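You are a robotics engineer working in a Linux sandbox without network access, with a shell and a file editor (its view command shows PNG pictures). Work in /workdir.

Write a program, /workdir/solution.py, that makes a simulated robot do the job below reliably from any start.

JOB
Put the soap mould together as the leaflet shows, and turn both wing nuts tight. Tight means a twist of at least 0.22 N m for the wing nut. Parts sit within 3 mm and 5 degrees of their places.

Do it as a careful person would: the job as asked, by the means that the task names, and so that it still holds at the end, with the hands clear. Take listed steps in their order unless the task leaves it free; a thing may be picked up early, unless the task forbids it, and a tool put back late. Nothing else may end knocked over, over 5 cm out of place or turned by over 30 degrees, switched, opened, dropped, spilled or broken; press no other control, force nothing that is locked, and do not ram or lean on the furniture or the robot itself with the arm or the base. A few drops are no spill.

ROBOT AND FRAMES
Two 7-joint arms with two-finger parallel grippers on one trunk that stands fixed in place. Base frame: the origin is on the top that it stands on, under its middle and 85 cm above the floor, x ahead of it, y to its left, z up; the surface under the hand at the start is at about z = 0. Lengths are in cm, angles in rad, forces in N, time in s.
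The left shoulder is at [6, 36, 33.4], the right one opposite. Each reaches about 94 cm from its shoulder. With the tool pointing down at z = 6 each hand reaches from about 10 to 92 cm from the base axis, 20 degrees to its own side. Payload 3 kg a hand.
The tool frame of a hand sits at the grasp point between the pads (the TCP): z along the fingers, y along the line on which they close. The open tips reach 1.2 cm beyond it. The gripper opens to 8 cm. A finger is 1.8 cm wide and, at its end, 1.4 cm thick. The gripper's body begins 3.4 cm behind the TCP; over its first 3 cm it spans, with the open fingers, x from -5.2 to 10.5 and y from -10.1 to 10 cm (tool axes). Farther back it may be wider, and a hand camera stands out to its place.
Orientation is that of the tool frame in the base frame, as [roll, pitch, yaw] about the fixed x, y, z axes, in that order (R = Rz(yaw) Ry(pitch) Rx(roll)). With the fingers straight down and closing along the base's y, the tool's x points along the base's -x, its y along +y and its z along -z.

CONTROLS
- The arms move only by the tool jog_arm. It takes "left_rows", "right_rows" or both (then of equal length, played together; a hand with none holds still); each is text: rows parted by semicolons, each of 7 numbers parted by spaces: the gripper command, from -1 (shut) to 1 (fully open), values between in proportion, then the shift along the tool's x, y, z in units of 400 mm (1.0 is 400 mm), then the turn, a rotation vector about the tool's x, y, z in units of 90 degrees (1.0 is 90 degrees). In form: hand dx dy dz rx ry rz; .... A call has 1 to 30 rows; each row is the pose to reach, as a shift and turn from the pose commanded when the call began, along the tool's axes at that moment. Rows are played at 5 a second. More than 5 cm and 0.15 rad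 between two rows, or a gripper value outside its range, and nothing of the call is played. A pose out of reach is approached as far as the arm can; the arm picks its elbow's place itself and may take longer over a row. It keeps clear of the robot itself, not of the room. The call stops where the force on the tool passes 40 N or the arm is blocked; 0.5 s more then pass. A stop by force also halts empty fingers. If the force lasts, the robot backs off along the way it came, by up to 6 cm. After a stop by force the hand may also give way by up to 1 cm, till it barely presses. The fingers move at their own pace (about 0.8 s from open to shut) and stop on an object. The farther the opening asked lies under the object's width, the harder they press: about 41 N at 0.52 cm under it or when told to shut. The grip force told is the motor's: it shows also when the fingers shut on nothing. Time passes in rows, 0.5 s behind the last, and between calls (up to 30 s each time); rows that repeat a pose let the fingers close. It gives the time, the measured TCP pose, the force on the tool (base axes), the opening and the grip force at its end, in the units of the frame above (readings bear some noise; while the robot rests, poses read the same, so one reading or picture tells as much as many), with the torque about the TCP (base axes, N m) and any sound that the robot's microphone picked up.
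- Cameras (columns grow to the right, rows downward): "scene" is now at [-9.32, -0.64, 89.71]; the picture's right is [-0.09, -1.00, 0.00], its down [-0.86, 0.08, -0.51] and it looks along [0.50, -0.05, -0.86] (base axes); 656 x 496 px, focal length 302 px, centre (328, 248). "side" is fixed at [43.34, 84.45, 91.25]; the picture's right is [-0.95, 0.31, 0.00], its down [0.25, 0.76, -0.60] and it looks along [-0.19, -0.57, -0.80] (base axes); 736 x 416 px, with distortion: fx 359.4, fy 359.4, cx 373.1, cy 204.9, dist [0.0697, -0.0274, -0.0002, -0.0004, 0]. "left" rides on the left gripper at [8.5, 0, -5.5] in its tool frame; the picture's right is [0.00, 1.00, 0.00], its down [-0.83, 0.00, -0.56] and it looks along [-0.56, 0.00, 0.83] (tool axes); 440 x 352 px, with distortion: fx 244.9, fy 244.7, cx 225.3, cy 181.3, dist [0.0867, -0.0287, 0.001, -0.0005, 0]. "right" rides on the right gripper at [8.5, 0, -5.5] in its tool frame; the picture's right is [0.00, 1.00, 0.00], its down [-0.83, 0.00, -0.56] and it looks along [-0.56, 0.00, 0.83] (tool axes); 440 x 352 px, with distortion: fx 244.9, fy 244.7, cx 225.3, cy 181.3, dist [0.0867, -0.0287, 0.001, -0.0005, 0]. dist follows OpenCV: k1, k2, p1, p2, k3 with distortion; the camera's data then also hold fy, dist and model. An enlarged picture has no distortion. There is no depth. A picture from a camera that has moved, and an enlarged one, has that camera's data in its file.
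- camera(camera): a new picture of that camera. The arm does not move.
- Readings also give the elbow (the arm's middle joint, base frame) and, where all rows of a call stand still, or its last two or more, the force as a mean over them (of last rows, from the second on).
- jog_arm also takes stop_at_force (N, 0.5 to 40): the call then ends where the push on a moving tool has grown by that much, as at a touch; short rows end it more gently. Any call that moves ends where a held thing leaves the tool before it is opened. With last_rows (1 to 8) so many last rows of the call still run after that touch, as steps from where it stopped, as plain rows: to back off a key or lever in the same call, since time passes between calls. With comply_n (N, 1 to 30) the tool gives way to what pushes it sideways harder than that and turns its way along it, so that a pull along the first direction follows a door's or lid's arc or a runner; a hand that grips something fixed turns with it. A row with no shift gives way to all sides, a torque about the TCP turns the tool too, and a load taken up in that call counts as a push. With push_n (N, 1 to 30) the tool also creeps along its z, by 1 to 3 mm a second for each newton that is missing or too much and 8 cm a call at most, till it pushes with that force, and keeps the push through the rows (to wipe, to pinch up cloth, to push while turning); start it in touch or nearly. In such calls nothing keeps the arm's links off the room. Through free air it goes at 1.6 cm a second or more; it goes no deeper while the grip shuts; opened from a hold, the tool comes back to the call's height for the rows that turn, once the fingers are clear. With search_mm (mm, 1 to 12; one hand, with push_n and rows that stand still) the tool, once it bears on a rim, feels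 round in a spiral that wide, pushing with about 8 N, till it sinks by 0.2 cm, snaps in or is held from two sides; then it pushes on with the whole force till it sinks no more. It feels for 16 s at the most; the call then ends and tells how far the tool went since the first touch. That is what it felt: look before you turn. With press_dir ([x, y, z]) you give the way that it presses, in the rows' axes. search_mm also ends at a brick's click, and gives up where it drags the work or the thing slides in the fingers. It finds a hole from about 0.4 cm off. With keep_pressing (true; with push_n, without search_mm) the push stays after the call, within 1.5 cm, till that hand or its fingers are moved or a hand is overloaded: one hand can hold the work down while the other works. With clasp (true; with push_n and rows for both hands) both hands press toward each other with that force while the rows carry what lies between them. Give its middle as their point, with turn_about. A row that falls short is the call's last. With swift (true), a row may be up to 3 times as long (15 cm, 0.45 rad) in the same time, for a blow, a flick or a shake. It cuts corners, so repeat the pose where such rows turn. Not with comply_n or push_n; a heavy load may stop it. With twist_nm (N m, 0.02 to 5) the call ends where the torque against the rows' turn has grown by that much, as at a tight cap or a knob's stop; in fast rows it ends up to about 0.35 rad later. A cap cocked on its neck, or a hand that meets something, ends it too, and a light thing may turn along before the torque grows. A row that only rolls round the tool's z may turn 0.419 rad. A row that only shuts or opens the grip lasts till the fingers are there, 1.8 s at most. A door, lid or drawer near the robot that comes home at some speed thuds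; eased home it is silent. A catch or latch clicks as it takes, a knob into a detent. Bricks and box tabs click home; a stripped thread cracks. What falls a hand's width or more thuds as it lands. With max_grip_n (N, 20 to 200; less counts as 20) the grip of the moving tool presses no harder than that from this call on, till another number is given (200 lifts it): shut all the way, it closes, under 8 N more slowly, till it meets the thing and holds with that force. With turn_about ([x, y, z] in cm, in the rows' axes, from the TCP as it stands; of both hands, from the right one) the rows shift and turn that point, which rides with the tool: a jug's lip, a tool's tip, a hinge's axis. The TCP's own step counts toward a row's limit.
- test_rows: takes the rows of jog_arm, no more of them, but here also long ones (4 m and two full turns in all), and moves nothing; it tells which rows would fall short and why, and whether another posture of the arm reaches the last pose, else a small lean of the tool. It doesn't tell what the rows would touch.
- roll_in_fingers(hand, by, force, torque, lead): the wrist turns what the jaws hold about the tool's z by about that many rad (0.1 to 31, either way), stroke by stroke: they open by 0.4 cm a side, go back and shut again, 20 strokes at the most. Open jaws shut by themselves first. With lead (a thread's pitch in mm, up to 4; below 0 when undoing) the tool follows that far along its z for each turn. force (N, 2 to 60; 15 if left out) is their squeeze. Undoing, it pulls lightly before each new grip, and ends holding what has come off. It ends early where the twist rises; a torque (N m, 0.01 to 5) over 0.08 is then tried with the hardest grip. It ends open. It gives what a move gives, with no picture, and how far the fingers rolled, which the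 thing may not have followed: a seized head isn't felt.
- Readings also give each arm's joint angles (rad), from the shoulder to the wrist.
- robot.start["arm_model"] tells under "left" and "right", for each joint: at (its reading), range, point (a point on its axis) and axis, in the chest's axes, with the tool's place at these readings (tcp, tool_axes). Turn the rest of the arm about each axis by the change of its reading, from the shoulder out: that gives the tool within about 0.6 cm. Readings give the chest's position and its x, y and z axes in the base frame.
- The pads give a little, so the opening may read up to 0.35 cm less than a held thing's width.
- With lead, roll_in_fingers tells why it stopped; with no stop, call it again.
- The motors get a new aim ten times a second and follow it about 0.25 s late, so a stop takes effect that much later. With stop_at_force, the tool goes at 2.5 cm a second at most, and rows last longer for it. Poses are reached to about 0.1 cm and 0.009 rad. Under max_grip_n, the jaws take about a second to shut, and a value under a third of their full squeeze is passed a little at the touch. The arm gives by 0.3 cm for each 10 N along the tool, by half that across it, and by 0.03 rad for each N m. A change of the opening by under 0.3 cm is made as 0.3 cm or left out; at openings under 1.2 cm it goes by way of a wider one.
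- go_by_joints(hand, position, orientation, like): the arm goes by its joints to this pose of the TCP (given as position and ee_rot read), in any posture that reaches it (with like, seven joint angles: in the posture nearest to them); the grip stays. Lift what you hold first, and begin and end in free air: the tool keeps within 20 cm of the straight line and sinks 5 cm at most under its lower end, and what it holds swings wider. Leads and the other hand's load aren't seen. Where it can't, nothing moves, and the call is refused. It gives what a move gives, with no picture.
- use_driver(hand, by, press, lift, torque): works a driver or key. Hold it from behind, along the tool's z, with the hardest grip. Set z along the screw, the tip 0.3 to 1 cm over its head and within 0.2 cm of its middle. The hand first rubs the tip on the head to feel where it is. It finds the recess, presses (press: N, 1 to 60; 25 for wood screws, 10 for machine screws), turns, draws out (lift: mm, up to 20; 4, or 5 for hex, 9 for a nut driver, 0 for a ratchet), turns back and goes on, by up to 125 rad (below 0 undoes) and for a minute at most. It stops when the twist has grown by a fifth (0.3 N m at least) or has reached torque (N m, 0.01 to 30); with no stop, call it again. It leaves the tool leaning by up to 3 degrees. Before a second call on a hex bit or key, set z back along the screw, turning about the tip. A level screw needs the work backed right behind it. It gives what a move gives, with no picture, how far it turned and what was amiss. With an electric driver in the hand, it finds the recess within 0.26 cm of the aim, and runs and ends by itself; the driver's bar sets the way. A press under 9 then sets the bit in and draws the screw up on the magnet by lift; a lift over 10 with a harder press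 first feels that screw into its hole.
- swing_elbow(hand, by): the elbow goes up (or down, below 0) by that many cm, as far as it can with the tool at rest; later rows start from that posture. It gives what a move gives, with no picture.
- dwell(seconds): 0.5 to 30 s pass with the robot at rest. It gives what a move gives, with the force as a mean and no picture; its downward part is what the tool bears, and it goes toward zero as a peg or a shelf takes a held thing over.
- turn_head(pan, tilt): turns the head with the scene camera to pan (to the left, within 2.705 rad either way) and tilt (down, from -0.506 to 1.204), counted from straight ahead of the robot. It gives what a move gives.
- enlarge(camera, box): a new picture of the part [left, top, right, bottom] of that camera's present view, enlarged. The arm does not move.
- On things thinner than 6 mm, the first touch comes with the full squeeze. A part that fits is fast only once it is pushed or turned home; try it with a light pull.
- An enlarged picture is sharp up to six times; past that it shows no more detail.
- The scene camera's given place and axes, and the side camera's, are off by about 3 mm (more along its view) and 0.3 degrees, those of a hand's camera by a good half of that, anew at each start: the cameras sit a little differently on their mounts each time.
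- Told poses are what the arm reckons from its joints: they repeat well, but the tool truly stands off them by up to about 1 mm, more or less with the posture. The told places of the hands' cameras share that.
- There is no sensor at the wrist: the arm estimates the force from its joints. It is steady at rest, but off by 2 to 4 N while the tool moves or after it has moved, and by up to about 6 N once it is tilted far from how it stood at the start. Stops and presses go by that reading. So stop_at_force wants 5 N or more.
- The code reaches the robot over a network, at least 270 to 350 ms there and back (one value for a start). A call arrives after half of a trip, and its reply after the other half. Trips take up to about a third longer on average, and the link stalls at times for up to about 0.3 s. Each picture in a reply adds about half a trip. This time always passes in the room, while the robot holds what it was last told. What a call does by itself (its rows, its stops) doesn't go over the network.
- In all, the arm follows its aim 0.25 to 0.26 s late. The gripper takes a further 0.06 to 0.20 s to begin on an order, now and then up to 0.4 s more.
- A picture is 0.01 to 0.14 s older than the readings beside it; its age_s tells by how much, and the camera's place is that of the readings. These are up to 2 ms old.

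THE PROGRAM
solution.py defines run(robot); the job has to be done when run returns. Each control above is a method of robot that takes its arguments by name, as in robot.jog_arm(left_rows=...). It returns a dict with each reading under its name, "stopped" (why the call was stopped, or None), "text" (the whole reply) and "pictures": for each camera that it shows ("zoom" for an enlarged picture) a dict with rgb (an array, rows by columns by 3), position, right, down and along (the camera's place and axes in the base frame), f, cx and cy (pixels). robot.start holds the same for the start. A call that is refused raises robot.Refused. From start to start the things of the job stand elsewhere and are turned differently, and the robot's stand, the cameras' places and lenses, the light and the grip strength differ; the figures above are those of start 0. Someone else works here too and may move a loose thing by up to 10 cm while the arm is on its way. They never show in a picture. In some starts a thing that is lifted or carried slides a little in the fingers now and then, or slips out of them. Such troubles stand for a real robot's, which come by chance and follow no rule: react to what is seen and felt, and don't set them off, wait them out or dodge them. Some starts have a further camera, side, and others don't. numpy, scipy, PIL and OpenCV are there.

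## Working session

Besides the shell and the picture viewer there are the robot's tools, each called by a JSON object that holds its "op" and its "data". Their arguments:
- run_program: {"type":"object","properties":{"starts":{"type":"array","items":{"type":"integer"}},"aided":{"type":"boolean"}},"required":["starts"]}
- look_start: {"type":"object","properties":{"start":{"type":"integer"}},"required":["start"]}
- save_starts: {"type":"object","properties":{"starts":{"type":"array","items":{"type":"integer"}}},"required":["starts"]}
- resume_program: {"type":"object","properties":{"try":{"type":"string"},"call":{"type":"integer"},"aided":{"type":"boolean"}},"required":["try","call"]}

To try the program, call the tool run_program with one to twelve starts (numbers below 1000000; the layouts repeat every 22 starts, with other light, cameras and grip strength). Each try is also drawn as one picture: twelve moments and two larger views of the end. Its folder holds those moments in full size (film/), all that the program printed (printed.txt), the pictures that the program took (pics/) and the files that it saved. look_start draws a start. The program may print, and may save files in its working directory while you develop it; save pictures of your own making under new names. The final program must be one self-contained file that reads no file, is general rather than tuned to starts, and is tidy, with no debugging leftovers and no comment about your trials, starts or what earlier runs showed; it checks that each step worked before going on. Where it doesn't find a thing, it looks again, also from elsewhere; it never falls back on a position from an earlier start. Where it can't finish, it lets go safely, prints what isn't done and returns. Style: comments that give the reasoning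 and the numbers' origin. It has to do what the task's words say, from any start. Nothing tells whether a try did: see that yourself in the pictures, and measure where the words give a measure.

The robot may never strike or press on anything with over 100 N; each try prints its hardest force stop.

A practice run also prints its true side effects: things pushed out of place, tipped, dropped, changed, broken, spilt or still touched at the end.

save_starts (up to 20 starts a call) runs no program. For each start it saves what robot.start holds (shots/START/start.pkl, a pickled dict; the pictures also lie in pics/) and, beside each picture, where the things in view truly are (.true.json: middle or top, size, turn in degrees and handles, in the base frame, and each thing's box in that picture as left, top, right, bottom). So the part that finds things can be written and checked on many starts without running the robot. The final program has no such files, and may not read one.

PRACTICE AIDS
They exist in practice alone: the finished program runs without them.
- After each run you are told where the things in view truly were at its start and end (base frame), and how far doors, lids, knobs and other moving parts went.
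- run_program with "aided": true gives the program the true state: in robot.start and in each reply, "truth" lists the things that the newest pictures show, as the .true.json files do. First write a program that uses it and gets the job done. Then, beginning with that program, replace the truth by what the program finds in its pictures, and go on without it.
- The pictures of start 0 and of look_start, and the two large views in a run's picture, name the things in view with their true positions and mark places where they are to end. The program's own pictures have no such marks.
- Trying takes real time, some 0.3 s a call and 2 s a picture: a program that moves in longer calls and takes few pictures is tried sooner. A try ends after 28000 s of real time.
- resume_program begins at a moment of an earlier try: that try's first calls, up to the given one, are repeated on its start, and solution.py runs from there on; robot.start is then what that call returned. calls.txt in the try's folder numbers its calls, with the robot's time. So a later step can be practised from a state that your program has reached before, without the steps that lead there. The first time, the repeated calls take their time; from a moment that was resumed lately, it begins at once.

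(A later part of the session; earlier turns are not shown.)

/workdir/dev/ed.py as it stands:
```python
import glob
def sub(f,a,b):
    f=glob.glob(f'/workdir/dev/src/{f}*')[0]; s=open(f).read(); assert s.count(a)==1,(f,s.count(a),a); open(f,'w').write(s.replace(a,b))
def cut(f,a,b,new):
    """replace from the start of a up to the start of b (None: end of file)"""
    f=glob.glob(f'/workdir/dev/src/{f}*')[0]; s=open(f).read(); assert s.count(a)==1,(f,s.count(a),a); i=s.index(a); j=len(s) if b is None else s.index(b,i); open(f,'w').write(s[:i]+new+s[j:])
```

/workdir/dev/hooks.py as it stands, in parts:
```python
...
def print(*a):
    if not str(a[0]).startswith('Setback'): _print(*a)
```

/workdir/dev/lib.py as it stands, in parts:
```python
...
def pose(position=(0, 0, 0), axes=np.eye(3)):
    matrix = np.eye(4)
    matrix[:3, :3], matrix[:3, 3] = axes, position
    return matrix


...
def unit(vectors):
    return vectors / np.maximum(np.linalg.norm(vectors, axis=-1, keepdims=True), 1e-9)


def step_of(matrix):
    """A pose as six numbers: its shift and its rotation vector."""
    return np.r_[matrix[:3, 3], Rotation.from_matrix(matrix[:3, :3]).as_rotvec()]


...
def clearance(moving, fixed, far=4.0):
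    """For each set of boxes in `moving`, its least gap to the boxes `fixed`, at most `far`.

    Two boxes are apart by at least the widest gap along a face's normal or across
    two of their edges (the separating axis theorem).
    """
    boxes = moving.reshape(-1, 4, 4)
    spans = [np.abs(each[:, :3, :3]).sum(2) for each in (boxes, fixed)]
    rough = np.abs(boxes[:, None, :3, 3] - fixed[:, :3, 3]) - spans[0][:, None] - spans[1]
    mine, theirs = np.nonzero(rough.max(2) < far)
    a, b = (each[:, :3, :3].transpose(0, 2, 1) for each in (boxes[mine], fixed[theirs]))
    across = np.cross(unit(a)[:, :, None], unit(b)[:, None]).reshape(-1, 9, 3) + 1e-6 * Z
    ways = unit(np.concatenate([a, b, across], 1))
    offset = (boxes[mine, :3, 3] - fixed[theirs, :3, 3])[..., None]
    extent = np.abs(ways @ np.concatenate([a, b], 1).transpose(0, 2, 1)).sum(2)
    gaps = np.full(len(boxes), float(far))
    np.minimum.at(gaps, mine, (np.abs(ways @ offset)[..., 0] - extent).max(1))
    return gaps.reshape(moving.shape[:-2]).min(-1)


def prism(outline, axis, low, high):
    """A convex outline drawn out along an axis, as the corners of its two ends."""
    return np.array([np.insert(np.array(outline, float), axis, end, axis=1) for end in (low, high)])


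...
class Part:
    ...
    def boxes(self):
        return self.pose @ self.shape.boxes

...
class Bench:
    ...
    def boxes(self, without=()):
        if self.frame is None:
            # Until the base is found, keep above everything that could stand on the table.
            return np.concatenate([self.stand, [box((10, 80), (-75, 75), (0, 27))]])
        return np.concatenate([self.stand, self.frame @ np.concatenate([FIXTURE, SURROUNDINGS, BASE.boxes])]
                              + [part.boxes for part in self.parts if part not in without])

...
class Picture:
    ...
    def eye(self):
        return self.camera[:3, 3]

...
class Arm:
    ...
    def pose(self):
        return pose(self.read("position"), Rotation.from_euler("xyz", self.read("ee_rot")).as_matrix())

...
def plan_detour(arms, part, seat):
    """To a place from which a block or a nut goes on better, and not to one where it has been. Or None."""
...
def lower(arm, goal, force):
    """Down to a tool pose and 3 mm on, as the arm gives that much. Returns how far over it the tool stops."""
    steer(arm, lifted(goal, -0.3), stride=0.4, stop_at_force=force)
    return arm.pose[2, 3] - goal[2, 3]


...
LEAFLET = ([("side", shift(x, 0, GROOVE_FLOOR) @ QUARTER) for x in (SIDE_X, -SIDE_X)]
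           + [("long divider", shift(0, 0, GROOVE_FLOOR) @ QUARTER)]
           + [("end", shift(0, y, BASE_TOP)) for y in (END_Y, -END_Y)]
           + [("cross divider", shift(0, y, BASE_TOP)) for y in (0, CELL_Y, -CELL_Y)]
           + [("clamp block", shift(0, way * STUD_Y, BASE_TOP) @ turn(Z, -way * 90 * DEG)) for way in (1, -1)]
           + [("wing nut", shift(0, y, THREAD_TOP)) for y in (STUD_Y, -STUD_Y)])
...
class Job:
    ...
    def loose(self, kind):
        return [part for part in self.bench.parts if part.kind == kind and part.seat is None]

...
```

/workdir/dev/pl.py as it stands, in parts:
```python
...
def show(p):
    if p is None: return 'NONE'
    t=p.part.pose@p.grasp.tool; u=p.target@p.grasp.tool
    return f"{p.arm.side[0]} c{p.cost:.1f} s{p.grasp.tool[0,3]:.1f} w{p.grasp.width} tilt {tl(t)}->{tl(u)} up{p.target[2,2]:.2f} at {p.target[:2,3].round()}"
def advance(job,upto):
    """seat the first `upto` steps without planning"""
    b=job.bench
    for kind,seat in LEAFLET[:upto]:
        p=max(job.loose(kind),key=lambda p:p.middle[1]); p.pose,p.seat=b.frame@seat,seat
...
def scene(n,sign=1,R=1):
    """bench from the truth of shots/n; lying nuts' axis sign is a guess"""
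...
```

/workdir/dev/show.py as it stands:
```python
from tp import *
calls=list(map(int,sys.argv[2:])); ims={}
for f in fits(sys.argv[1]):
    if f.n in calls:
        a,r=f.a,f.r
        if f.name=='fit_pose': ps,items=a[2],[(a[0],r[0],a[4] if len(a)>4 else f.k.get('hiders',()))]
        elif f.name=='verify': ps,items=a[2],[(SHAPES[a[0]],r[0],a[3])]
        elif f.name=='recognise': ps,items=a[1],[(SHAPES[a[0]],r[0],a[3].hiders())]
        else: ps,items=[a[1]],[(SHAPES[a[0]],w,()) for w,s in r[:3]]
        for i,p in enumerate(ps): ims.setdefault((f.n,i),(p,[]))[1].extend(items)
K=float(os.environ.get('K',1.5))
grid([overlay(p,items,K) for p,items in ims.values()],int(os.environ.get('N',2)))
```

```bash
cd /workdir && cat > dev/q3.py <<'E'
from pl import *
import resource, cProfile, pstats, tracemalloc
job,b=scene(4); advance(job,10); p=job.loose('wing nut')[0]
print('rss',resource.getrusage(0).ru_maxrss//1024)
pr=cProfile.Profile(); pr.enable(); t0=time.time(); pl=plan_detour(job.arms,p,LEAFLET[10][1]); pr.disable(); print(show(pl),time.time()-t0,'rss',resource.getrusage(0).ru_maxrss//1024)
pstats.Stats(pr).sort_stats('cumtime').print_stats(16)
E
dev/py dev/q3.py | cut -c1-150 | grep -v "^$"; cat dev/src/40_chain*
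```

```text
rss 84
l c13.6 s0.2 w4.05 tilt -20->40 up0.87 at [ 19. -17.] 47.931389570236206 rss 1237
         44041852 function calls in 47.930 seconds
   Ordered by: cumulative time
   List reduced from 214 to 16 due to restriction <16>
   ncalls  tottime  percall  cumtime  percall filename:lineno(function)
        1    0.006    0.006   47.930   47.930 /workdir/dev/lib.py:1453(plan_detour)
        1    0.263    0.263   38.668   38.668 /workdir/dev/lib.py:1396(stopovers)
     2023    0.055    0.000   36.891    0.018 /workdir/dev/lib.py:951(approach)
     1857    0.035    0.000   36.347    0.020 /workdir/dev/lib.py:929(posture)
     1736    0.009    0.000   31.792    0.018 /workdir/dev/lib.py:1391(rough_reach)
     3006    3.149    0.001   30.628    0.010 /workdir/dev/lib.py:771(solve)
     1857    0.142    0.000   26.807    0.014 /workdir/dev/lib.py:830(postures)
    41132    6.594    0.000   21.578    0.001 /workdir/dev/lib.py:754(forward)
     5023    3.532    0.001    9.702    0.002 /workdir/dev/lib.py:101(clearance)
        2    0.025    0.013    8.742    4.371 /workdir/dev/lib.py:1323(plan_move)
       82    0.112    0.001    8.721    0.106 /workdir/dev/lib.py:1291(crowding)
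   390105    4.825    0.000    4.825    0.000 {method 'reduce' of 'numpy.ufunc' objects}
     2298    0.035    0.000    3.984    0.002 /workdir/dev/lib.py:938(strain)


# ----------------------------------------------------------------------------
# The arm's joints
# ----------------------------------------------------------------------------

class Chain:
    """Kinematics of one arm, from the model that the robot gives."""

    def __init__(self, start, side):
        model = start["arm_model"][side]
        chest = pose(start["chest position"], np.array(start["chest axes"]).T)
        self.at = np.array(model["at"])
        self.low, self.high = np.array(model["range"]).T
        self.points = carry(chest, model["point"])
        self.axes = unit(np.array(model["axis"]) @ chest[:3, :3].T)
        self.tool = chest @ pose(model["tcp"], np.array(model["tool_axes"]).T)
        self.shoulder = self.points[0]
        # The joints that roll (1, 3, 5, 7) count the other way round on one arm.
        self.sense = np.sign(self.axes[0, 2])

    def forward(self, joints):
        """Tool poses, joint points and joint axes for rows of joint angles."""
        joints = np.atleast_2d(joints)
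        axes, origin = np.tile(np.eye(3), (len(joints), 1, 1)), np.zeros((len(joints), 3))
        points, lines = [], []
        for point, axis, angle in zip(self.points, self.axes, (joints - self.at).T):
            points.append(axes @ point + origin)
            lines.append(axes @ axis)
            cross = np.cross(np.eye(3), axis)
            axes = axes @ (np.eye(3) + np.sin(angle)[:, None, None] * cross
                           + (1 - np.cos(angle))[:, None, None] * (cross @ cross))
            origin = points[-1] - axes @ point
        tools = np.tile(np.eye(4), (len(joints), 1, 1))
        tools[:, :3, :3] = axes @ self.tool[:3, :3]
        tools[:, :3, 3] = axes @ self.tool[:3, 3] + origin
        return tools, np.stack(points, 1), np.stack(lines, 1)

    def solve(self, target, joints, rounds=25, hold_third=False):
        """Damped least squares from each row of `joints`; tells which arrived."""
        joints = np.array(np.atleast_2d(joints), float)
        arm = 30.0  # cm that weigh as much as one rad
        for _ in range(rounds):
            tools, points, lines = self.forward(joints)
            twist = Rotation.from_matrix(target[:3, :3] @ tools[:, :3, :3].transpose(0, 2, 1))
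            miss = np.c_[(target[:3, 3] - tools[:, :3, 3]) / arm, twist.as_rotvec()]
            arrived = np.abs(miss).max(1) < 2e-3
            if arrived.all():
                break
            slopes = np.concatenate([np.cross(lines, tools[:, None, :3, 3] - points) / arm, lines], 2)
            if hold_third:
                slopes[:, 2] = 0
            normal = slopes.transpose(0, 2, 1) @ slopes + 1e-3 * np.eye(6)
            change = (slopes @ np.linalg.solve(normal, miss[..., None]))[..., 0]
            change /= np.maximum(1, np.abs(change).max(1, keepdims=True) / 0.5)
            joints = joints + change
            joints[:, :6] = np.clip(joints[:, :6], self.low[:6], self.high[:6])
        joints[:, 6] = (joints[:, 6] - self.mid[6] + np.pi) % (2 * np.pi) + self.mid[6] - np.pi
        return joints, arrived

    def limbs(self, joints, spare=0.0):
        """Boxes round the shoulder (two), the upper arm, the elbow, the forearm and the bow in which that holds the wrist."""
        _, points, lines = self.forward(joints)
        shoulder, elbow, wrist = points[:, 1], points[:, 3], points[:, 5]
        bend = shoulder + 19 * self.sense * lines[:, 2]
        along, inward = unit(wrist - elbow), self.sense * lines[:, 5]
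        boxes = np.tile(np.eye(4), (len(points), 6, 1, 1))
        # Each runs between two points and has half a width along a joint's axis, and half a thickness.
        for limb, (first, last, hinge, width, thickness) in enumerate([
                (shoulder - 7.5 * Z, shoulder + 7.5 * Z, lines[:, 1], 10, 5.5),
                (shoulder - 6 * Z, shoulder + 6 * Z, lines[:, 1], 13, 3.5),
                (shoulder, bend, lines[:, 1], 6.5, 6),
                (bend, elbow + 7 * unit(elbow - bend), lines[:, 3], 12, 7),
                (elbow - 7 * along, wrist + 5.5 * along, inward, 6, 6),
                (wrist - 22 * along + 8 * inward, wrist + 4.5 * along + 8 * inward, inward, 4.5, 4.5)]):
            third = unit(np.cross(last - first, hinge))
            boxes[:, limb, :3] = np.stack([(last - first) / 2, (width + spare) * unit(np.cross(third, last - first)),
                                           (thickness + spare) * third, (first + last) / 2], 2)
        return boxes

    @property
    def mid(self):
        return (self.low + self.high) / 2

    def room(self, joints):
        """How far the tightest joint is from its stop."""
        return np.minimum(joints - self.low, self.high - joints).min(-1)

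    def strain(self, joints):
        """Low for a plain posture: elbow up, no joint near its stop, and neither
        shoulder nor wrist so straight that two of their axes line up."""
        joints = np.atleast_2d(joints)
        near = np.maximum(0, 0.5 - np.minimum(joints - self.low, self.high - joints))
        return (8 * (near ** 2).sum(1) + 0.5 * joints[:, 2] ** 2 + 0.05 * joints[:, 4] ** 2
                + 2 * np.maximum(0, 0.25 - np.abs(joints[:, 1]))
                + 2 * np.maximum(0, 0.35 - np.abs(joints[:, 5])))

    def postures(self, target):
        """Joint angles that reach a tool pose, the plainest first."""
        wrist = carry(target, (0, 0, -20)) - self.shoulder
        bearing = np.arctan2(wrist[1], wrist[0]) * self.sense
        seeds = [(bearing - 0.7 * third, 0.4, third, 2.1, fifth, 0.9, self.mid[6])
                 for third in (0, -0.4, 0.4, -0.9, 0.9) for fifth in (0, -1.5, 1.5)]
        seeds = np.array(seeds)
        # Spin the last joint first so that the search begins near the right roll.
        tools = self.forward(seeds)[0]
        spin = np.arctan2(tools[:, :3, 1] @ target[:3, 0] - tools[:, :3, 0] @ target[:3, 1],
                          tools[:, :3, 0] @ target[:3, 0] + tools[:, :3, 1] @ target[:3, 1])
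        seeds[:, 6] += spin * np.sign(self.axes[6] @ self.tool[:3, 2])
        joints, arrived = self.solve(target, seeds, hold_third=True)
        joints = joints[arrived & (self.room(joints) > 0.12)]
        joints = joints[np.sort(np.unique(joints.round(1), axis=0, return_index=True)[1])]
        return joints[np.argsort(self.strain(joints))]
```

```bash
cd /workdir && sed -n 1,73p dev/src/10_geo* && cat > /tmp/edit.py <<'E'
from ed import *
cut('20','''    boxes = moving.reshape(-1, 4, 4)''','''def prism''','''    boxes = moving.reshape(-1, 4, 4)
    gaps = np.full(len(boxes), float(far))
    for first in range(0, len(boxes), 1000):  # in lots, to spare memory
        lot = boxes[first:first + 1000]
        spans = [np.abs(each[:, :3, :3]).sum(2) for each in (lot, fixed)]
        rough = np.abs(lot[:, None, :3, 3] - fixed[:, :3, 3]) - spans[0][:, None] - spans[1]
        mine, theirs = np.nonzero((rough < far).all(2))
        a, b = (each[:, :3, :3].transpose(0, 2, 1) for each in (lot[mine], fixed[theirs]))
        across = cross(unit(a)[:, :, None], unit(b)[:, None]).reshape(-1, 9, 3) + 1e-6 * Z
        ways = unit(np.concatenate([a, b, across], 1))
        offset = (lot[mine, :3, 3] - fixed[theirs, :3, 3])[..., None]
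        extent = np.abs(ways @ np.concatenate([a, b], 1).transpose(0, 2, 1)).sum(2)
        np.minimum.at(gaps, first + mine, (np.abs(ways @ offset)[..., 0] - extent).max(1))
    return gaps.reshape(moving.shape[:-2]).min(-1)


''')
sub('10','''def step_of''','''def cross(a, b):
    """The same as np.cross, but several times as fast on small arrays."""
    return a[..., [1, 2, 0]] * b[..., [2, 0, 1]] - a[..., [2, 0, 1]] * b[..., [1, 2, 0]]


def step_of''')
cut('40','''        joints = np.atleast_2d(joints)
        axes, origin''','''    def solve''','''        angles = (np.atleast_2d(joints) - self.at)[..., None, None]
        turns = np.eye(4) + np.sin(angles) * self.twists + (1 - np.cos(angles)) * (self.twists @ self.twists)
        links = np.stack(list(itertools.accumulate(turns.transpose(1, 0, 2, 3), np.matmul)), 1)
        points, lines = ((links[..., :3, :3] @ each[..., None])[..., 0] for each in (self.points, self.axes))
        return links[:, 6] @ self.tool, points + links[..., :3, 3], lines

''')
sub('40','''        self.shoulder = self.points[0]
''','''        self.shoulder = self.points[0]
        # The turn about each joint's axis, as the matrix for Rodrigues' formula.
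        self.twists = np.array([pose(point) @ np.pad(np.cross(np.eye(3), axis), (0, 1)) @ pose(-point)
                                for point, axis in zip(self.points, self.axes)])
''')
sub('40','[np.cross(lines, tools','[cross(lines, tools')
sub('40','''unit(np.cross(last - first, hinge))''','''unit(cross(last - first, hinge))''')
sub('40','''unit(np.cross(third, last - first))''','''unit(cross(third, last - first))''')
E
PYTHONPATH=dev python /tmp/edit.py; dev/py dev/q3.py | cut -c1-150 | grep -v "^$"
```

```text
# ----------------------------------------------------------------------------
# Poses: 4 x 4 matrices, lengths in cm
# ----------------------------------------------------------------------------

X, Y, Z = np.eye(3)
DEG = np.pi / 180


def pose(position=(0, 0, 0), axes=np.eye(3)):
    matrix = np.eye(4)
    matrix[:3, :3], matrix[:3, 3] = axes, position
    return matrix


def shift(x=0.0, y=0.0, z=0.0):
    return pose((x, y, z))


def turn(axis, angle=1.0):
    return pose(axes=cv2.Rodrigues(np.asarray(axis, float) * angle)[0])


def inv(matrix):
    return pose(-matrix[:3, :3].T @ matrix[:3, 3], matrix[:3, :3].T)


def carry(matrix, points):
    """The points as they lie once `matrix` has moved them."""
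    return np.asarray(points, float) @ matrix[:3, :3].T + matrix[:3, 3]


def unit(vectors):
    return vectors / np.maximum(np.linalg.norm(vectors, axis=-1, keepdims=True), 1e-9)


def step_of(matrix):
    """A pose as six numbers: its shift and its rotation vector."""
    return np.r_[matrix[:3, 3], Rotation.from_matrix(matrix[:3, :3]).as_rotvec()]


def from_step(step):
    return pose(step[:3], cv2.Rodrigues(np.asarray(step[3:], float))[0])


def gap(a, b):
    """Distance and angle between two poses."""
    step = step_of(inv(a) @ b)
    return np.linalg.norm(step[:3]), np.linalg.norm(step[3:])


def between(a, b, share):
    return a @ from_step(step_of(inv(a) @ b) * share)


def lifted(matrix, height):
    return shift(z=height) @ matrix


def tool_pose(position, closing, pointing):
    """The tool with its fingers along `pointing`, closing along `closing`."""
    y, z = unit(np.asarray(closing, float)), unit(np.asarray(pointing, float))
    return pose(position, np.c_[np.cross(y, z), y, z])


def from_above(position, yaw, tilt=0.0):
    """The tool pointing down. At no yaw its camera is on the robot's side; tilt raises the camera."""
    return pose(position) @ turn(Z, yaw) @ turn(Y, np.pi + tilt)


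def yaw_of(matrix):
    return np.arctan2(matrix[1, 0], matrix[0, 0])
rss 84
l c13.6 s0.2 w4.05 tilt -20->40 up0.87 at [ 19. -17.] 20.686967849731445 rss 203
         10616499 function calls in 20.685 seconds
   Ordered by: cumulative time
   List reduced from 216 to 16 due to restriction <16>
   ncalls  tottime  percall  cumtime  percall filename:lineno(function)
        1    0.006    0.006   20.686   20.686 /workdir/dev/lib.py:1454(plan_detour)
        1    0.241    0.241   16.055   16.055 /workdir/dev/lib.py:1397(stopovers)
     2023    0.048    0.000   13.420    0.007 /workdir/dev/lib.py:952(approach)
     1857    0.026    0.000   13.017    0.007 /workdir/dev/lib.py:930(posture)
     1736    0.008    0.000   11.771    0.007 /workdir/dev/lib.py:1392(rough_reach)
     3006    2.529    0.001   10.508    0.003 /workdir/dev/lib.py:772(solve)
     1857    0.127    0.000    9.546    0.005 /workdir/dev/lib.py:831(postures)
     5023    2.005    0.000    5.681    0.001 /workdir/dev/lib.py:106(clearance)
       82    0.158    0.002    5.185    0.063 /workdir/dev/lib.py:1292(crowding)
        2    0.020    0.010    4.156    2.078 /workdir/dev/lib.py:1324(plan_move)
   398281    2.799    0.000    2.799    0.000 {method 'reduce' of 'numpy.ufunc' objects}
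    41132    1.496    0.000    2.546    0.000 /workdir/dev/lib.py:764(forward)
     2298    0.029    0.000    1.713    0.001 /workdir/dev/lib.py:939(strain)
     2298    0.056    0.000    1.623    0.001 /workdir/dev/lib.py:918(forearm_room)
```

```bash
cd /workdir && for s in 3 6 7 8 9 10 11 13 18; do echo == $s; P="SETBACK|drag [lr]|hand_over|INSPECT|passed its|REFUSED" W=210 dev/lg 032_start$s; done
```

```text
== 3
 71 126.7 recover SETBACK the right arm was stopped on its way: stopped (right hand): the held thing left the tool; the commanded pose is now the measured one
 219 359.6 recover SETBACK the left arm was stopped on its way: stopped (left hand): the held thing left the tool; the commanded pose is now the measured one
 237 392.4 hand_over left cross divider c2.4 at[7.55 1.1 2.2 ] w4.40 tilt 0->-10 from [ -1.87 -23.44 2.55] r[ 89.7 0. -165.6] to [-6.87 -2.55 23.93] r[49.4 7.9 28.6] => right cross divider c0.7 at[-3.3 0. 4.05]
 245 409.1 REFUSED go_by_joints it found no way there; nothing moved
 316 572.9 REFUSED go_by_joints it found no way there; nothing moved
 374 710.0 recover SETBACK the nut is not in the fingers
 658 1325.9 INSPECT side 0.74/0.04 long 0.84/0.02 end 0.74/0.07 end 0.67/0.10 cross 0.87/0.04 cross 0.82/0.07 clamp 0.70/0.11 side 0.75/0.07 cross 0.84/0.02 clamp 0.70/0.11 wing 0.71/0.08 wing 0.68/0.13
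== 6
 641 1260.2 INSPECT side 0.71/0.14 long 0.76/0.31 end 0.69/0.15 end 0.59/0.17 cross 0.80/0.18 cross 0.74/0.37 cross 0.79/0.25 clamp 0.62/0.26 side 0.75/0.25 clamp 0.57/0.19 wing 0.72/0.09 wing 0.53/0.07
== 7
 54 114.2 recover SETBACK the right arm was stopped on its way: stopped (right hand): the held thing left the tool; the commanded pose is now the measured one
 96 188.3 recover SETBACK the side is not in the fingers
 150 288.3 . jog r [36.89 -3.98 6.75] F [-0.2 -1.3 1.9] M [0.08 0.01 0.04] w 0.33 {'push_n': 10, 'search_mm': 3, 'press_dir': [-0.0, -0.0, 1.0]} stopped in row 2 (right hand): the force on the tool passed its l
 165 314.4 recover SETBACK the end is not in the fingers
 179 342.0 recover SETBACK the end is not in the fingers
 348 643.2 drag left clamp block c-10.5 at[0.68 2.84 2.72] w0.00 tilt 0->0 from [-10.38 -21.79 2.22] r[ 89.7 -0.6 -120.3] to [ -8.88 -24.39 2.22] r[ 89.7 -0.6 -120.3]
 360 690.9 drag left clamp block c-9.8 at[0.66 2.82 2.69] w0.00 tilt 0->0 from [ -9.47 -23.22 2.23] r[ 90.3 -0.2 -120.4] to [ -9.47 -26.22 2.23] r[ 90.3 -0.2 -120.4]
 372 735.7 drag left clamp block c-8.2 at[0.66 2.81 2.7 ] w0.00 tilt 0->0 from [ -9.34 -25.88 2.21] r[ 90. -0.2 -120.5] to [ -7.85 -23.28 2.21] r[ 90. -0.2 -120.5]
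 458 922.3 recover SETBACK the nut is no longer where it was
 608 1243.5 REFUSED go_by_joints it found no way there; nothing moved
 718 1448.4 INSPECT long 0.51/0.36 side 0.72/0.27 cross 0.72/0.18 cross 0.65/0.15 cross 0.82/0.24 clamp 0.41/0.23 side 0.53/0.12 end 0.64/0.14 end 0.56/0.07 clamp 0.22/0.10
== 8
 382 726.8 recover SETBACK the left arm was stopped on its way: stopped (left hand): the held thing left the tool; the commanded pose is now the measured one
 498 950.5 INSPECT side 0.69/0.25 long 0.76/0.22 side 0.71/0.18 end 0.64/0.22 end 0.68/0.14 cross 0.51/0.29 cross 0.30/0.23 cross 0.84/0.23 clamp 0.67/0.16 clamp 0.70/0.20 wing 0.76/0.04 wing 0.60/0.03
== 9
 301 574.4 REFUSED go_by_joints it found no way there; nothing moved
 437 856.5 recover SETBACK the nut is not in the fingers
 453 896.3 REFUSED go_by_joints it found no way there; nothing moved
 454 898.4 REFUSED go_by_joints it found no way there; nothing moved
 568 1124.6 INSPECT side 0.71/0.22 long 0.74/0.23 side 0.65/0.19 end 0.62/0.24 cross 0.62/0.24 cross 0.53/0.31 cross 0.79/0.24 end 0.74/0.26 clamp 0.51/0.06 clamp 0.66/0.18 wing 0.64/0.03 wing 0.62/0.04
== 10
 383 702.2 REFUSED go_by_joints it found no way there; nothing moved
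 389 715.2 recover SETBACK the nut is not in the fingers
 493 917.4 INSPECT side 0.79/0.09 long 0.76/0.17 side 0.72/0.15 end 0.66/0.18 end 0.68/0.20 cross 0.77/0.10 cross 0.83/0.18 cross 0.84/0.24 clamp 0.62/0.16 clamp 0.64/0.15 wing 0.70/0.06 wing 0.65/0.08
== 11
 505 949.6 INSPECT side 0.75/0.15 long 0.80/0.13 side 0.66/0.07 end 0.65/0.13 end 0.58/0.16 cross 0.84/0.14 cross 0.81/0.05 cross 0.79/0.15 clamp 0.57/0.18 clamp 0.57/0.08 wing 0.67/0.07 wing 0.56/0.06
== 13
 53 110.1 recover SETBACK the side is not in the fingers
 135 247.1 recover SETBACK the left arm was stopped on its way: stopped (left hand): the held thing left the tool; the commanded pose is now the measured one
 177 323.5 hand_over right end c1.4 at[2.7 0. 0.35] w1.20 tilt 6->75 from [-11.94 1.82 10.18] r[155.8 5.6 87.5] to [ 1.37 4.58 36.3 ] r[ 161.8 74.7 -107.5] => left end c0.7 at[-3.3 0. 4.05] w1.20 tilt 159->-15 
 184 341.9 recover SETBACK the end is no longer where it was
 207 387.6 drag left end c-3.5 at[-0.28 3.2 3.31] w0.00 tilt 0->0 from [ -8.18 -17.82 2.12] r[ 70.9 4.7 -177. ] to [ -8.18 -20.82 2.12] r[ 70.9 4.7 -177. ]
 213 411.5 recover SETBACK the end was not found by the fingers
 219 420.3 drag left end c-3.5 at[-0.29 3.22 3.32] w0.00 tilt 0->0 from [ -8.17 -17.8 2.14] r[ 70.8 4.9 -176.8] to [ -8.17 -20.8 2.14] r[ 70.8 4.9 -176.8]
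 225 436.0 recover SETBACK the end was not found by the fingers
 231 444.9 drag left end c-3.5 at[-0.28 3.21 3.33] w0.00 tilt 0->0 from [ -8.14 -17.83 2.12] r[ 70.6 4.8 -176.8] to [ -8.13 -20.83 2.12] r[ 70.6 4.8 -176.8]
 237 460.2 recover SETBACK the end was not found by the fingers
 243 468.8 drag left end c-3.4 at[-0.27 3.19 3.3 ] w0.00 tilt 0->0 from [ -8.19 -17.85 2.11] r[ 70.9 4.6 -176.4] to [ -8.18 -20.85 2.11] r[ 70.9 4.6 -176.4]
 249 484.1 recover SETBACK the end was not found by the fingers
 255 492.9 drag left end c-3.1 at[-0.29 3.21 3.29] w0.00 tilt 0->0 from [ -8.21 -17.86 2.13] r[ 71.2 4.8 -176.5] to [ -8.21 -20.86 2.13] r[ 71.2 4.8 -176.5]
 261 509.8 recover SETBACK the end was not found by the fingers
 267 518.8 drag left end c-3.0 at[-0.3 3.23 3.34] w0.00 tilt 0->0 from [ -8.21 -17.85 2.15] r[ 70.6 5. -176.3] to [ -8.2 -20.85 2.15] r[ 70.6 5. -176.3]
 273 538.1 recover SETBACK the end was not found by the fingers
 279 546.9 drag left end c-2.9 at[-0.28 3.2 3.33] w0.00 tilt 0->0 from [ -8.16 -17.84 2.11] r[ 70.6 4.7 -176.4] to [ -8.16 -20.84 2.11] r[ 70.6 4.7 -176.4]
 285 566.2 recover SETBACK the end was not found by the fingers
 291 575.1 drag left end c-3.5 at[-0.33 3.19 2.81] w0.00 tilt 0->0 from [ -8.12 -18. 2.29] r[ 79.3 5.9 -173.6] to [ -8.12 -21. 2.29] r[ 79.3 5.9 -173.6]
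 297 593.6 recover SETBACK the end was not found by the fingers
 303 602.0 drag left end c-3.0 at[-0.04 3.19 2.7 ] w0.00 tilt 15->15 from [ -8.1 -17.99 2.27] r[ 78.9 5.7 -173.6] to [ -8.1 -20.99 2.27] r[ 78.9 5.7 -173.6]
 309 618.2 recover SETBACK the end was not found by the fingers
 315 627.1 drag left end c-3.0 at[-0.33 3.19 2.8 ] w0.00 tilt 0->0 from [ -8.13 -18.01 2.29] r[ 79.3 5.9 -173.6] to [ -8.12 -21.01 2.29] r[ 79.3 5.9 -173.6]
 321 643.7 recover SETBACK the end was not found by the fingers
 327 652.6 hand_over left end c1.8 at[3.3 1.55 2.2 ] w4.40 tilt 7->12 from [ -8.15 -18.21 2.52] r[ 90.5 7.3 -176. ] to [ 0.29 8.31 33.4 ] r[48. 9. 21.6] => right end c4.2 at[-3.3 0. 4.05] w1.20 tilt -79->15 fro
 408 807.9 recover SETBACK the cross divider is not in the fingers
 496 996.0 REFUSED go_by_joints it found no way there; nothing moved
 496 996.0 REFUSED go_by_joints it found no way there; nothing moved
 633 1290.3 REFUSED go_by_joints it found no way there; nothing moved
 633 1290.3 REFUSED go_by_joints it found no way there; nothing moved
 654 1332.7 recover SETBACK the nut is not in the fingers
 757 1540.5 INSPECT long 0.77/0.16 side 0.73/0.15 cross 0.77/0.13 cross 0.83/0.17 end 0.68/0.15 clamp 0.57/0.12 clamp 0.61/0.08 side 0.67/0.16 end 0.66/0.14 cross 0.78/0.14 wing 0.61/0.03 wing 0.62/0.04
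== 18
 134 235.4 hand_over left end c4.5 at[-7.55 1.55 2.2 ] w4.40 tilt 0->-12 from [-17.28 -22.54 0.67] r[ 90.1 -0.1 -87.4] to [ 4.42 -2.68 33.78] r[ 49.2 -8.8 -28.4] => right end c0.9 at[3.3 0. 4.05] w1.20 tilt 108
 477 890.0 INSPECT side 0.71/0.09 long 0.81/0.12 side 0.71/0.12 end 0.65/0.23 cross 0.85/0.15 cross 0.81/0.13 cross 0.84/0.13 end 0.64/0.12 clamp 0.59/0.06 clamp 0.66/0.12 wing 0.63/0.05 wing 0.67/0.07
```

```bash
cd /workdir && f(){ echo == $1; P="take |\. jog|\. go_|SETBACK|recognise ->|set_down|put_in" W=150 dev/lg 032_start$1 $2 $3 | sed 's/ M \[[^]]*\]//; s/stop_at_force/saf/'; }; f 3 366 381 | grep -v "go_" ; f 9 430 444| grep -v "go_"; f 10 381 396| grep -v "go_"; f 13 645 661| grep -v "go_"; f 8 376 389 | grep -v "go_ l"
```

```text
== 3
 366 665.4 recognise -> 0.68 [-13.38 -28.07 1.63] r[ 88.8 16.7 -26.8] 1.4s
 366 665.4 take left nut c11.3 at[-0.21 0.73 1.98] w4.05 tilt 36->-30 from [-15.29 -16.82 1.76] r[86.1 18.1 22.3] to [-12.65 -21. 1.23] r[ 19.3 5.4 -1
 367 697.2 . jog l [ 22.37 -18.92 11.33] F [-0.6 -1.3 -1.3] w 4.88 
 370 702.3 . jog l [ 22.19 -15.46 5.1 ] F [-2.2 -1.9 -2.1] w 4.88 
 371 704.1 . jog l [ 22.22 -15.49 3.2 ] F [ 0. -0.6 -1.9] w 4.88 {'saf': 8} 
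 372 707.1 . jog l [ 22.21 -15.51 2.54] F [ 0.1 0.2 -1.6] w 4.88 {'saf': 8} stopped in row 11 (left hand): TOUCH; the 
 373 708.4 . jog l [ 22.23 -15.53 2.64] F [ 0.4 0.1 -2.7] w 4.88 
 374 710.0 . jog l [ 22.26 -15.55 2.68] F [-0.1 -0.4 0. ] w 1.16 
 374 710.0 recover SETBACK the nut is not in the fingers
 375 711.4 . jog l [ 22.26 -15.54 2.68] F [ 1. 0.2 -1.3] w 1.95 
 376 712.8 . jog l [ 22.24 -15.53 6.67] F [ 1.1 -0.8 -2.3] w 1.95 
 380 717.8 recognise -> 0.68 [-14.85 -16.01 1.53] r[87.8 15.7 62. ] 1.2s
 380 717.8 take left nut c14.9 at[-0.36 0.99 0.73] w1.46 tilt -4->-4 from [-14.85 -16.01 1.76] r[87.8 15.7 62. ] to [-13.52 -21.9 1.76] r[ 90. 16. 150
 381 748.3 . jog l [ 22.28 -21.5 11.38] F [ 0.1 0.2 -2.7] w 2.24 
== 9
 430 844.1 . jog l [ 26.8 -22.92 11.43] F [-2.7 2.3 0.1] w 4.87 
 433 848.8 . jog l [ 23.32 -17.8 4.92] F [-1.1 0.5 -0.5] w 4.87 
 434 850.6 . jog l [ 23.27 -17.81 3.2 ] F [-1.9 2.4 0.2] w 4.87 {'saf': 8} 
 435 853.8 . jog l [ 23.3 -17.89 2.39] F [-2.8 2.3 1.5] w 4.87 {'saf': 8} stopped in row 12 (left hand): TOUCH; the 
 436 855.0 . jog l [ 23.3 -17.86 2.5 ] F [-3.2 2.3 0.6] w 4.87 
 437 856.5 . jog l [ 23.31 -17.83 2.51] F [-2. 1.2 -0.2] w 1.23 stopped in row 2 (left hand): the held thing left the tool; the c
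 437 856.5 recover SETBACK the nut is not in the fingers
 438 858.0 . jog l [ 23.31 -17.83 2.51] F [-1.7 1. 0.2] w 1.99 
 439 859.4 . jog l [ 23.29 -17.79 6.48] F [-1.2 1.6 -0.2] w 1.99 
 443 865.2 recognise -> 0.70 [-13.74 -13.35 1.65] r[ 88.9 -16.2 -39.5] 1.1s
 443 865.2 take left nut c13.5 at[0.17 0.59 1.59] w4.05 tilt -9->50 from [-13.74 -13.35 1.71] r[ 88.9 -16.2 -39.5] to [-10.45 -20.74 1.31] r[29. -7.9 
 444 879.6 . jog l [ 26.42 -22.98 11.32] F [-1.7 1.7 -0.1] w 4.79 
== 10
 381 699.4 . jog l [ 24.18 -21.95 2.39] F [0.3 0.8 4.6] w 3.94 
 382 700.9 . jog l [ 24.14 -21.88 4.18] F [ 0. 1.8 -2.1] w 3.94 
 382 700.9 set_down [-12.65 -21. 1.19] r[ 19.3 5.4 -105.1]
 388 713.4 . jog l [ 23.97 -22.73 4.41] F [-0.5 3.1 -0.7] w 3.94 
 389 715.2 . jog l [ 23.91 -22.79 3.13] F [0. 1.6 0.3] w 1.7 {'saf': 5} stopped in row 5 (left hand): the held thing left t
 389 715.2 recover SETBACK the nut is not in the fingers
 390 717.1 . jog l [ 23.91 -22.78 3.12] F [-0.1 1.7 -0.3] w 2.48 
 391 718.6 . jog l [ 23.86 -22.73 7.17] F [ 0.2 2.5 -3.2] w 2.48 
 395 724.9 recognise -> 0.67 [-12.83 -21.01 0.85] r[ -0.5 -0.5 158.8] 1.4s
 395 724.9 take left nut c0.3 at[0. 0. 1.95] w4.10 tilt 1->0 from [-12.83 -21.01 0.93] r[ -0.5 -0.5 158.8] to [ 0. -11.45 8.7 ] r[ 0. 0. 150.]
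 396 728.5 . jog l [ 29.72 -19.68 11.48] F [-0.5 -0.8 -1.5] w 4.89 
== 13
 646 1316.5 recognise -> 0.67 [-12.43 -21.04 0.93] r[ 0.1 -1. -69.9] 1.5s
 646 1316.5 take left nut c0.3 at[0. 0. 1.95] w4.10 tilt 0->0 from [-12.43 -21.04 0.95] r[ 0.1 -1. -69.9] to [ 0. -11.45 8.7 ] r[ 0. 0. -30.]
 647 1320.2 . jog l [ 29.79 -24.69 11.87] F [-0.1 0.8 -1. ] w 4.86 
 650 1325.1 . jog l [ 24.19 -27.72 5.38] F [ 0.3 -0.6 -0.8] w 4.86 
 651 1327.0 . jog l [ 24.22 -27.76 3.44] F [ 0.7 -0.1 0.7] w 4.86 {'saf': 8} 
 652 1329.4 . jog l [ 24.25 -27.76 2.88] F [0.9 1.1 0.4] w 4.86 {'saf': 8} 
 653 1331.0 . jog l [ 24.25 -27.76 2.87] F [0.9 1.1 0.5] w 4.06 
 654 1332.7 . jog l [ 24.29 -27.76 4.85] F [-1. -1.2 -1.8] w 2.66 stopped in row 3 (left hand): the held thing left the tool; the
 654 1332.7 recover SETBACK the nut is not in the fingers
 655 1334.4 . jog l [ 24.29 -27.75 4.84] F [-1.1 -1.2 -1.7] w 3.49 
 656 1335.9 . jog l [ 24.32 -27.75 8.88] F [ 0.4 0. -1.4] w 3.49 
 660 1342.2 recognise -> 0.69 [-12.22 -21.41 0.79] r[ 0.3 -0.3 111.7] 1.5s
 660 1342.2 take left nut c1.3 at[0. 0. 1.95] w4.10 tilt 0->0 from [-12.22 -21.41 0.94] r[ 0.3 -0.3 111.7] to [ 0. -11.45 8.7 ] r[ 0. 0. 150.]
 661 1346.3 . jog l [ 27.21 -27.83 12.24] F [-2.5 0.3 0.3] w 4.9 
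== 8
 377 717.3 . jog l [ 23.99 -18.63 4.95] F [ 0.1 -1.9 0.5] w 4.87 
 378 719.1 . jog l [ 24.1 -18.7 3.09] F [-1.2 -1.1 1.8] w 4.87 {'saf': 8} 
 379 722.2 . jog l [ 24.09 -18.61 2.38] F [-0.6 2.1 5.8] w 4.87 {'saf': 8} 
 380 723.6 . jog l [ 24.05 -18.66 2.38] F [-2.6 -0.4 6.5] w 3.98 
 381 725.0 . jog l [ 24.07 -18.57 4.15] F [-2.8 -1.9 -1. ] w 3.98 
 381 725.0 set_down [-12.82 -26.69 1.24] r[ 19.3 -5.4 -14.9]
 382 726.8 recover SETBACK the left arm was stopped on its way: stopped (left hand): the held thing left the tool; the commanded pose is now the measu
 383 728.5 . jog l [ 26.05 -13.07 12.6 ] F [-0.4 -2. 1.2] w 1.2 
 384 729.9 . jog l [ 26.05 -13.08 16.6 ] F [-1.5 -0.5 0.3] w 1.2 
 388 735.8 recognise -> 0.13 [ -9.86 -11.89 2.52] r[-176.3 -39.3 -38.2] 1.3s
```

```bash
cd /workdir && K=1.0 N=2 dev/py dev/show.py 032_start7 718; P=. W=200 dev/lg 032_start7 146 152 | grep -v fit_pose
```

```text
 146 271.0 . jog r [36.8 -3.74 8.17] F [ 0.5 -0.4 0.3] M [-0.12 0.04 0.14] w 0.33 
 147 271.0 look_at_hold -> [ 0.05 -0.02 0.07 -0.01 -0.15 -0.08] 0.0s
 148 272.7 . jog r [36.78 -3.81 7.68] F [-0.7 -0.1 0.4] M [-0.05 -0.12 0.18] w 0.33 
 149 274.0 . jog r [36.8 -3.83 7.38] F [ 0.7 -1.9 0.6] M [0.16 0.14 0.05] w 0.33 {'stop_at_force': 8} stopped in row 3 (right hand): TOUCH; the 
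 149 274.0 lower -> 0.60 0.0s
 150 288.3 . jog r [36.89 -3.98 6.75] F [-0.2 -1.3 1.9] M [0.08 0.01 0.04] w 0.33 {'push_n': 10, 'search_mm': 3, 'press_dir': [-0.0, -0.0, 1.0]} stopped in row 2 (right hand): the force on the tool pa
 151 289.7 . jog r [36.88 -3.98 6.74] F [-0.3 -1.3 1.8] M [0.15 0.01 0.04] w 1.22 
 152 291.3 . jog r [36.86 -3.99 11.76] F [2. 0.4 0.6] M [-0.14 0.28 -0.04] w 1.22 
 152 291.3 check_seat 
```

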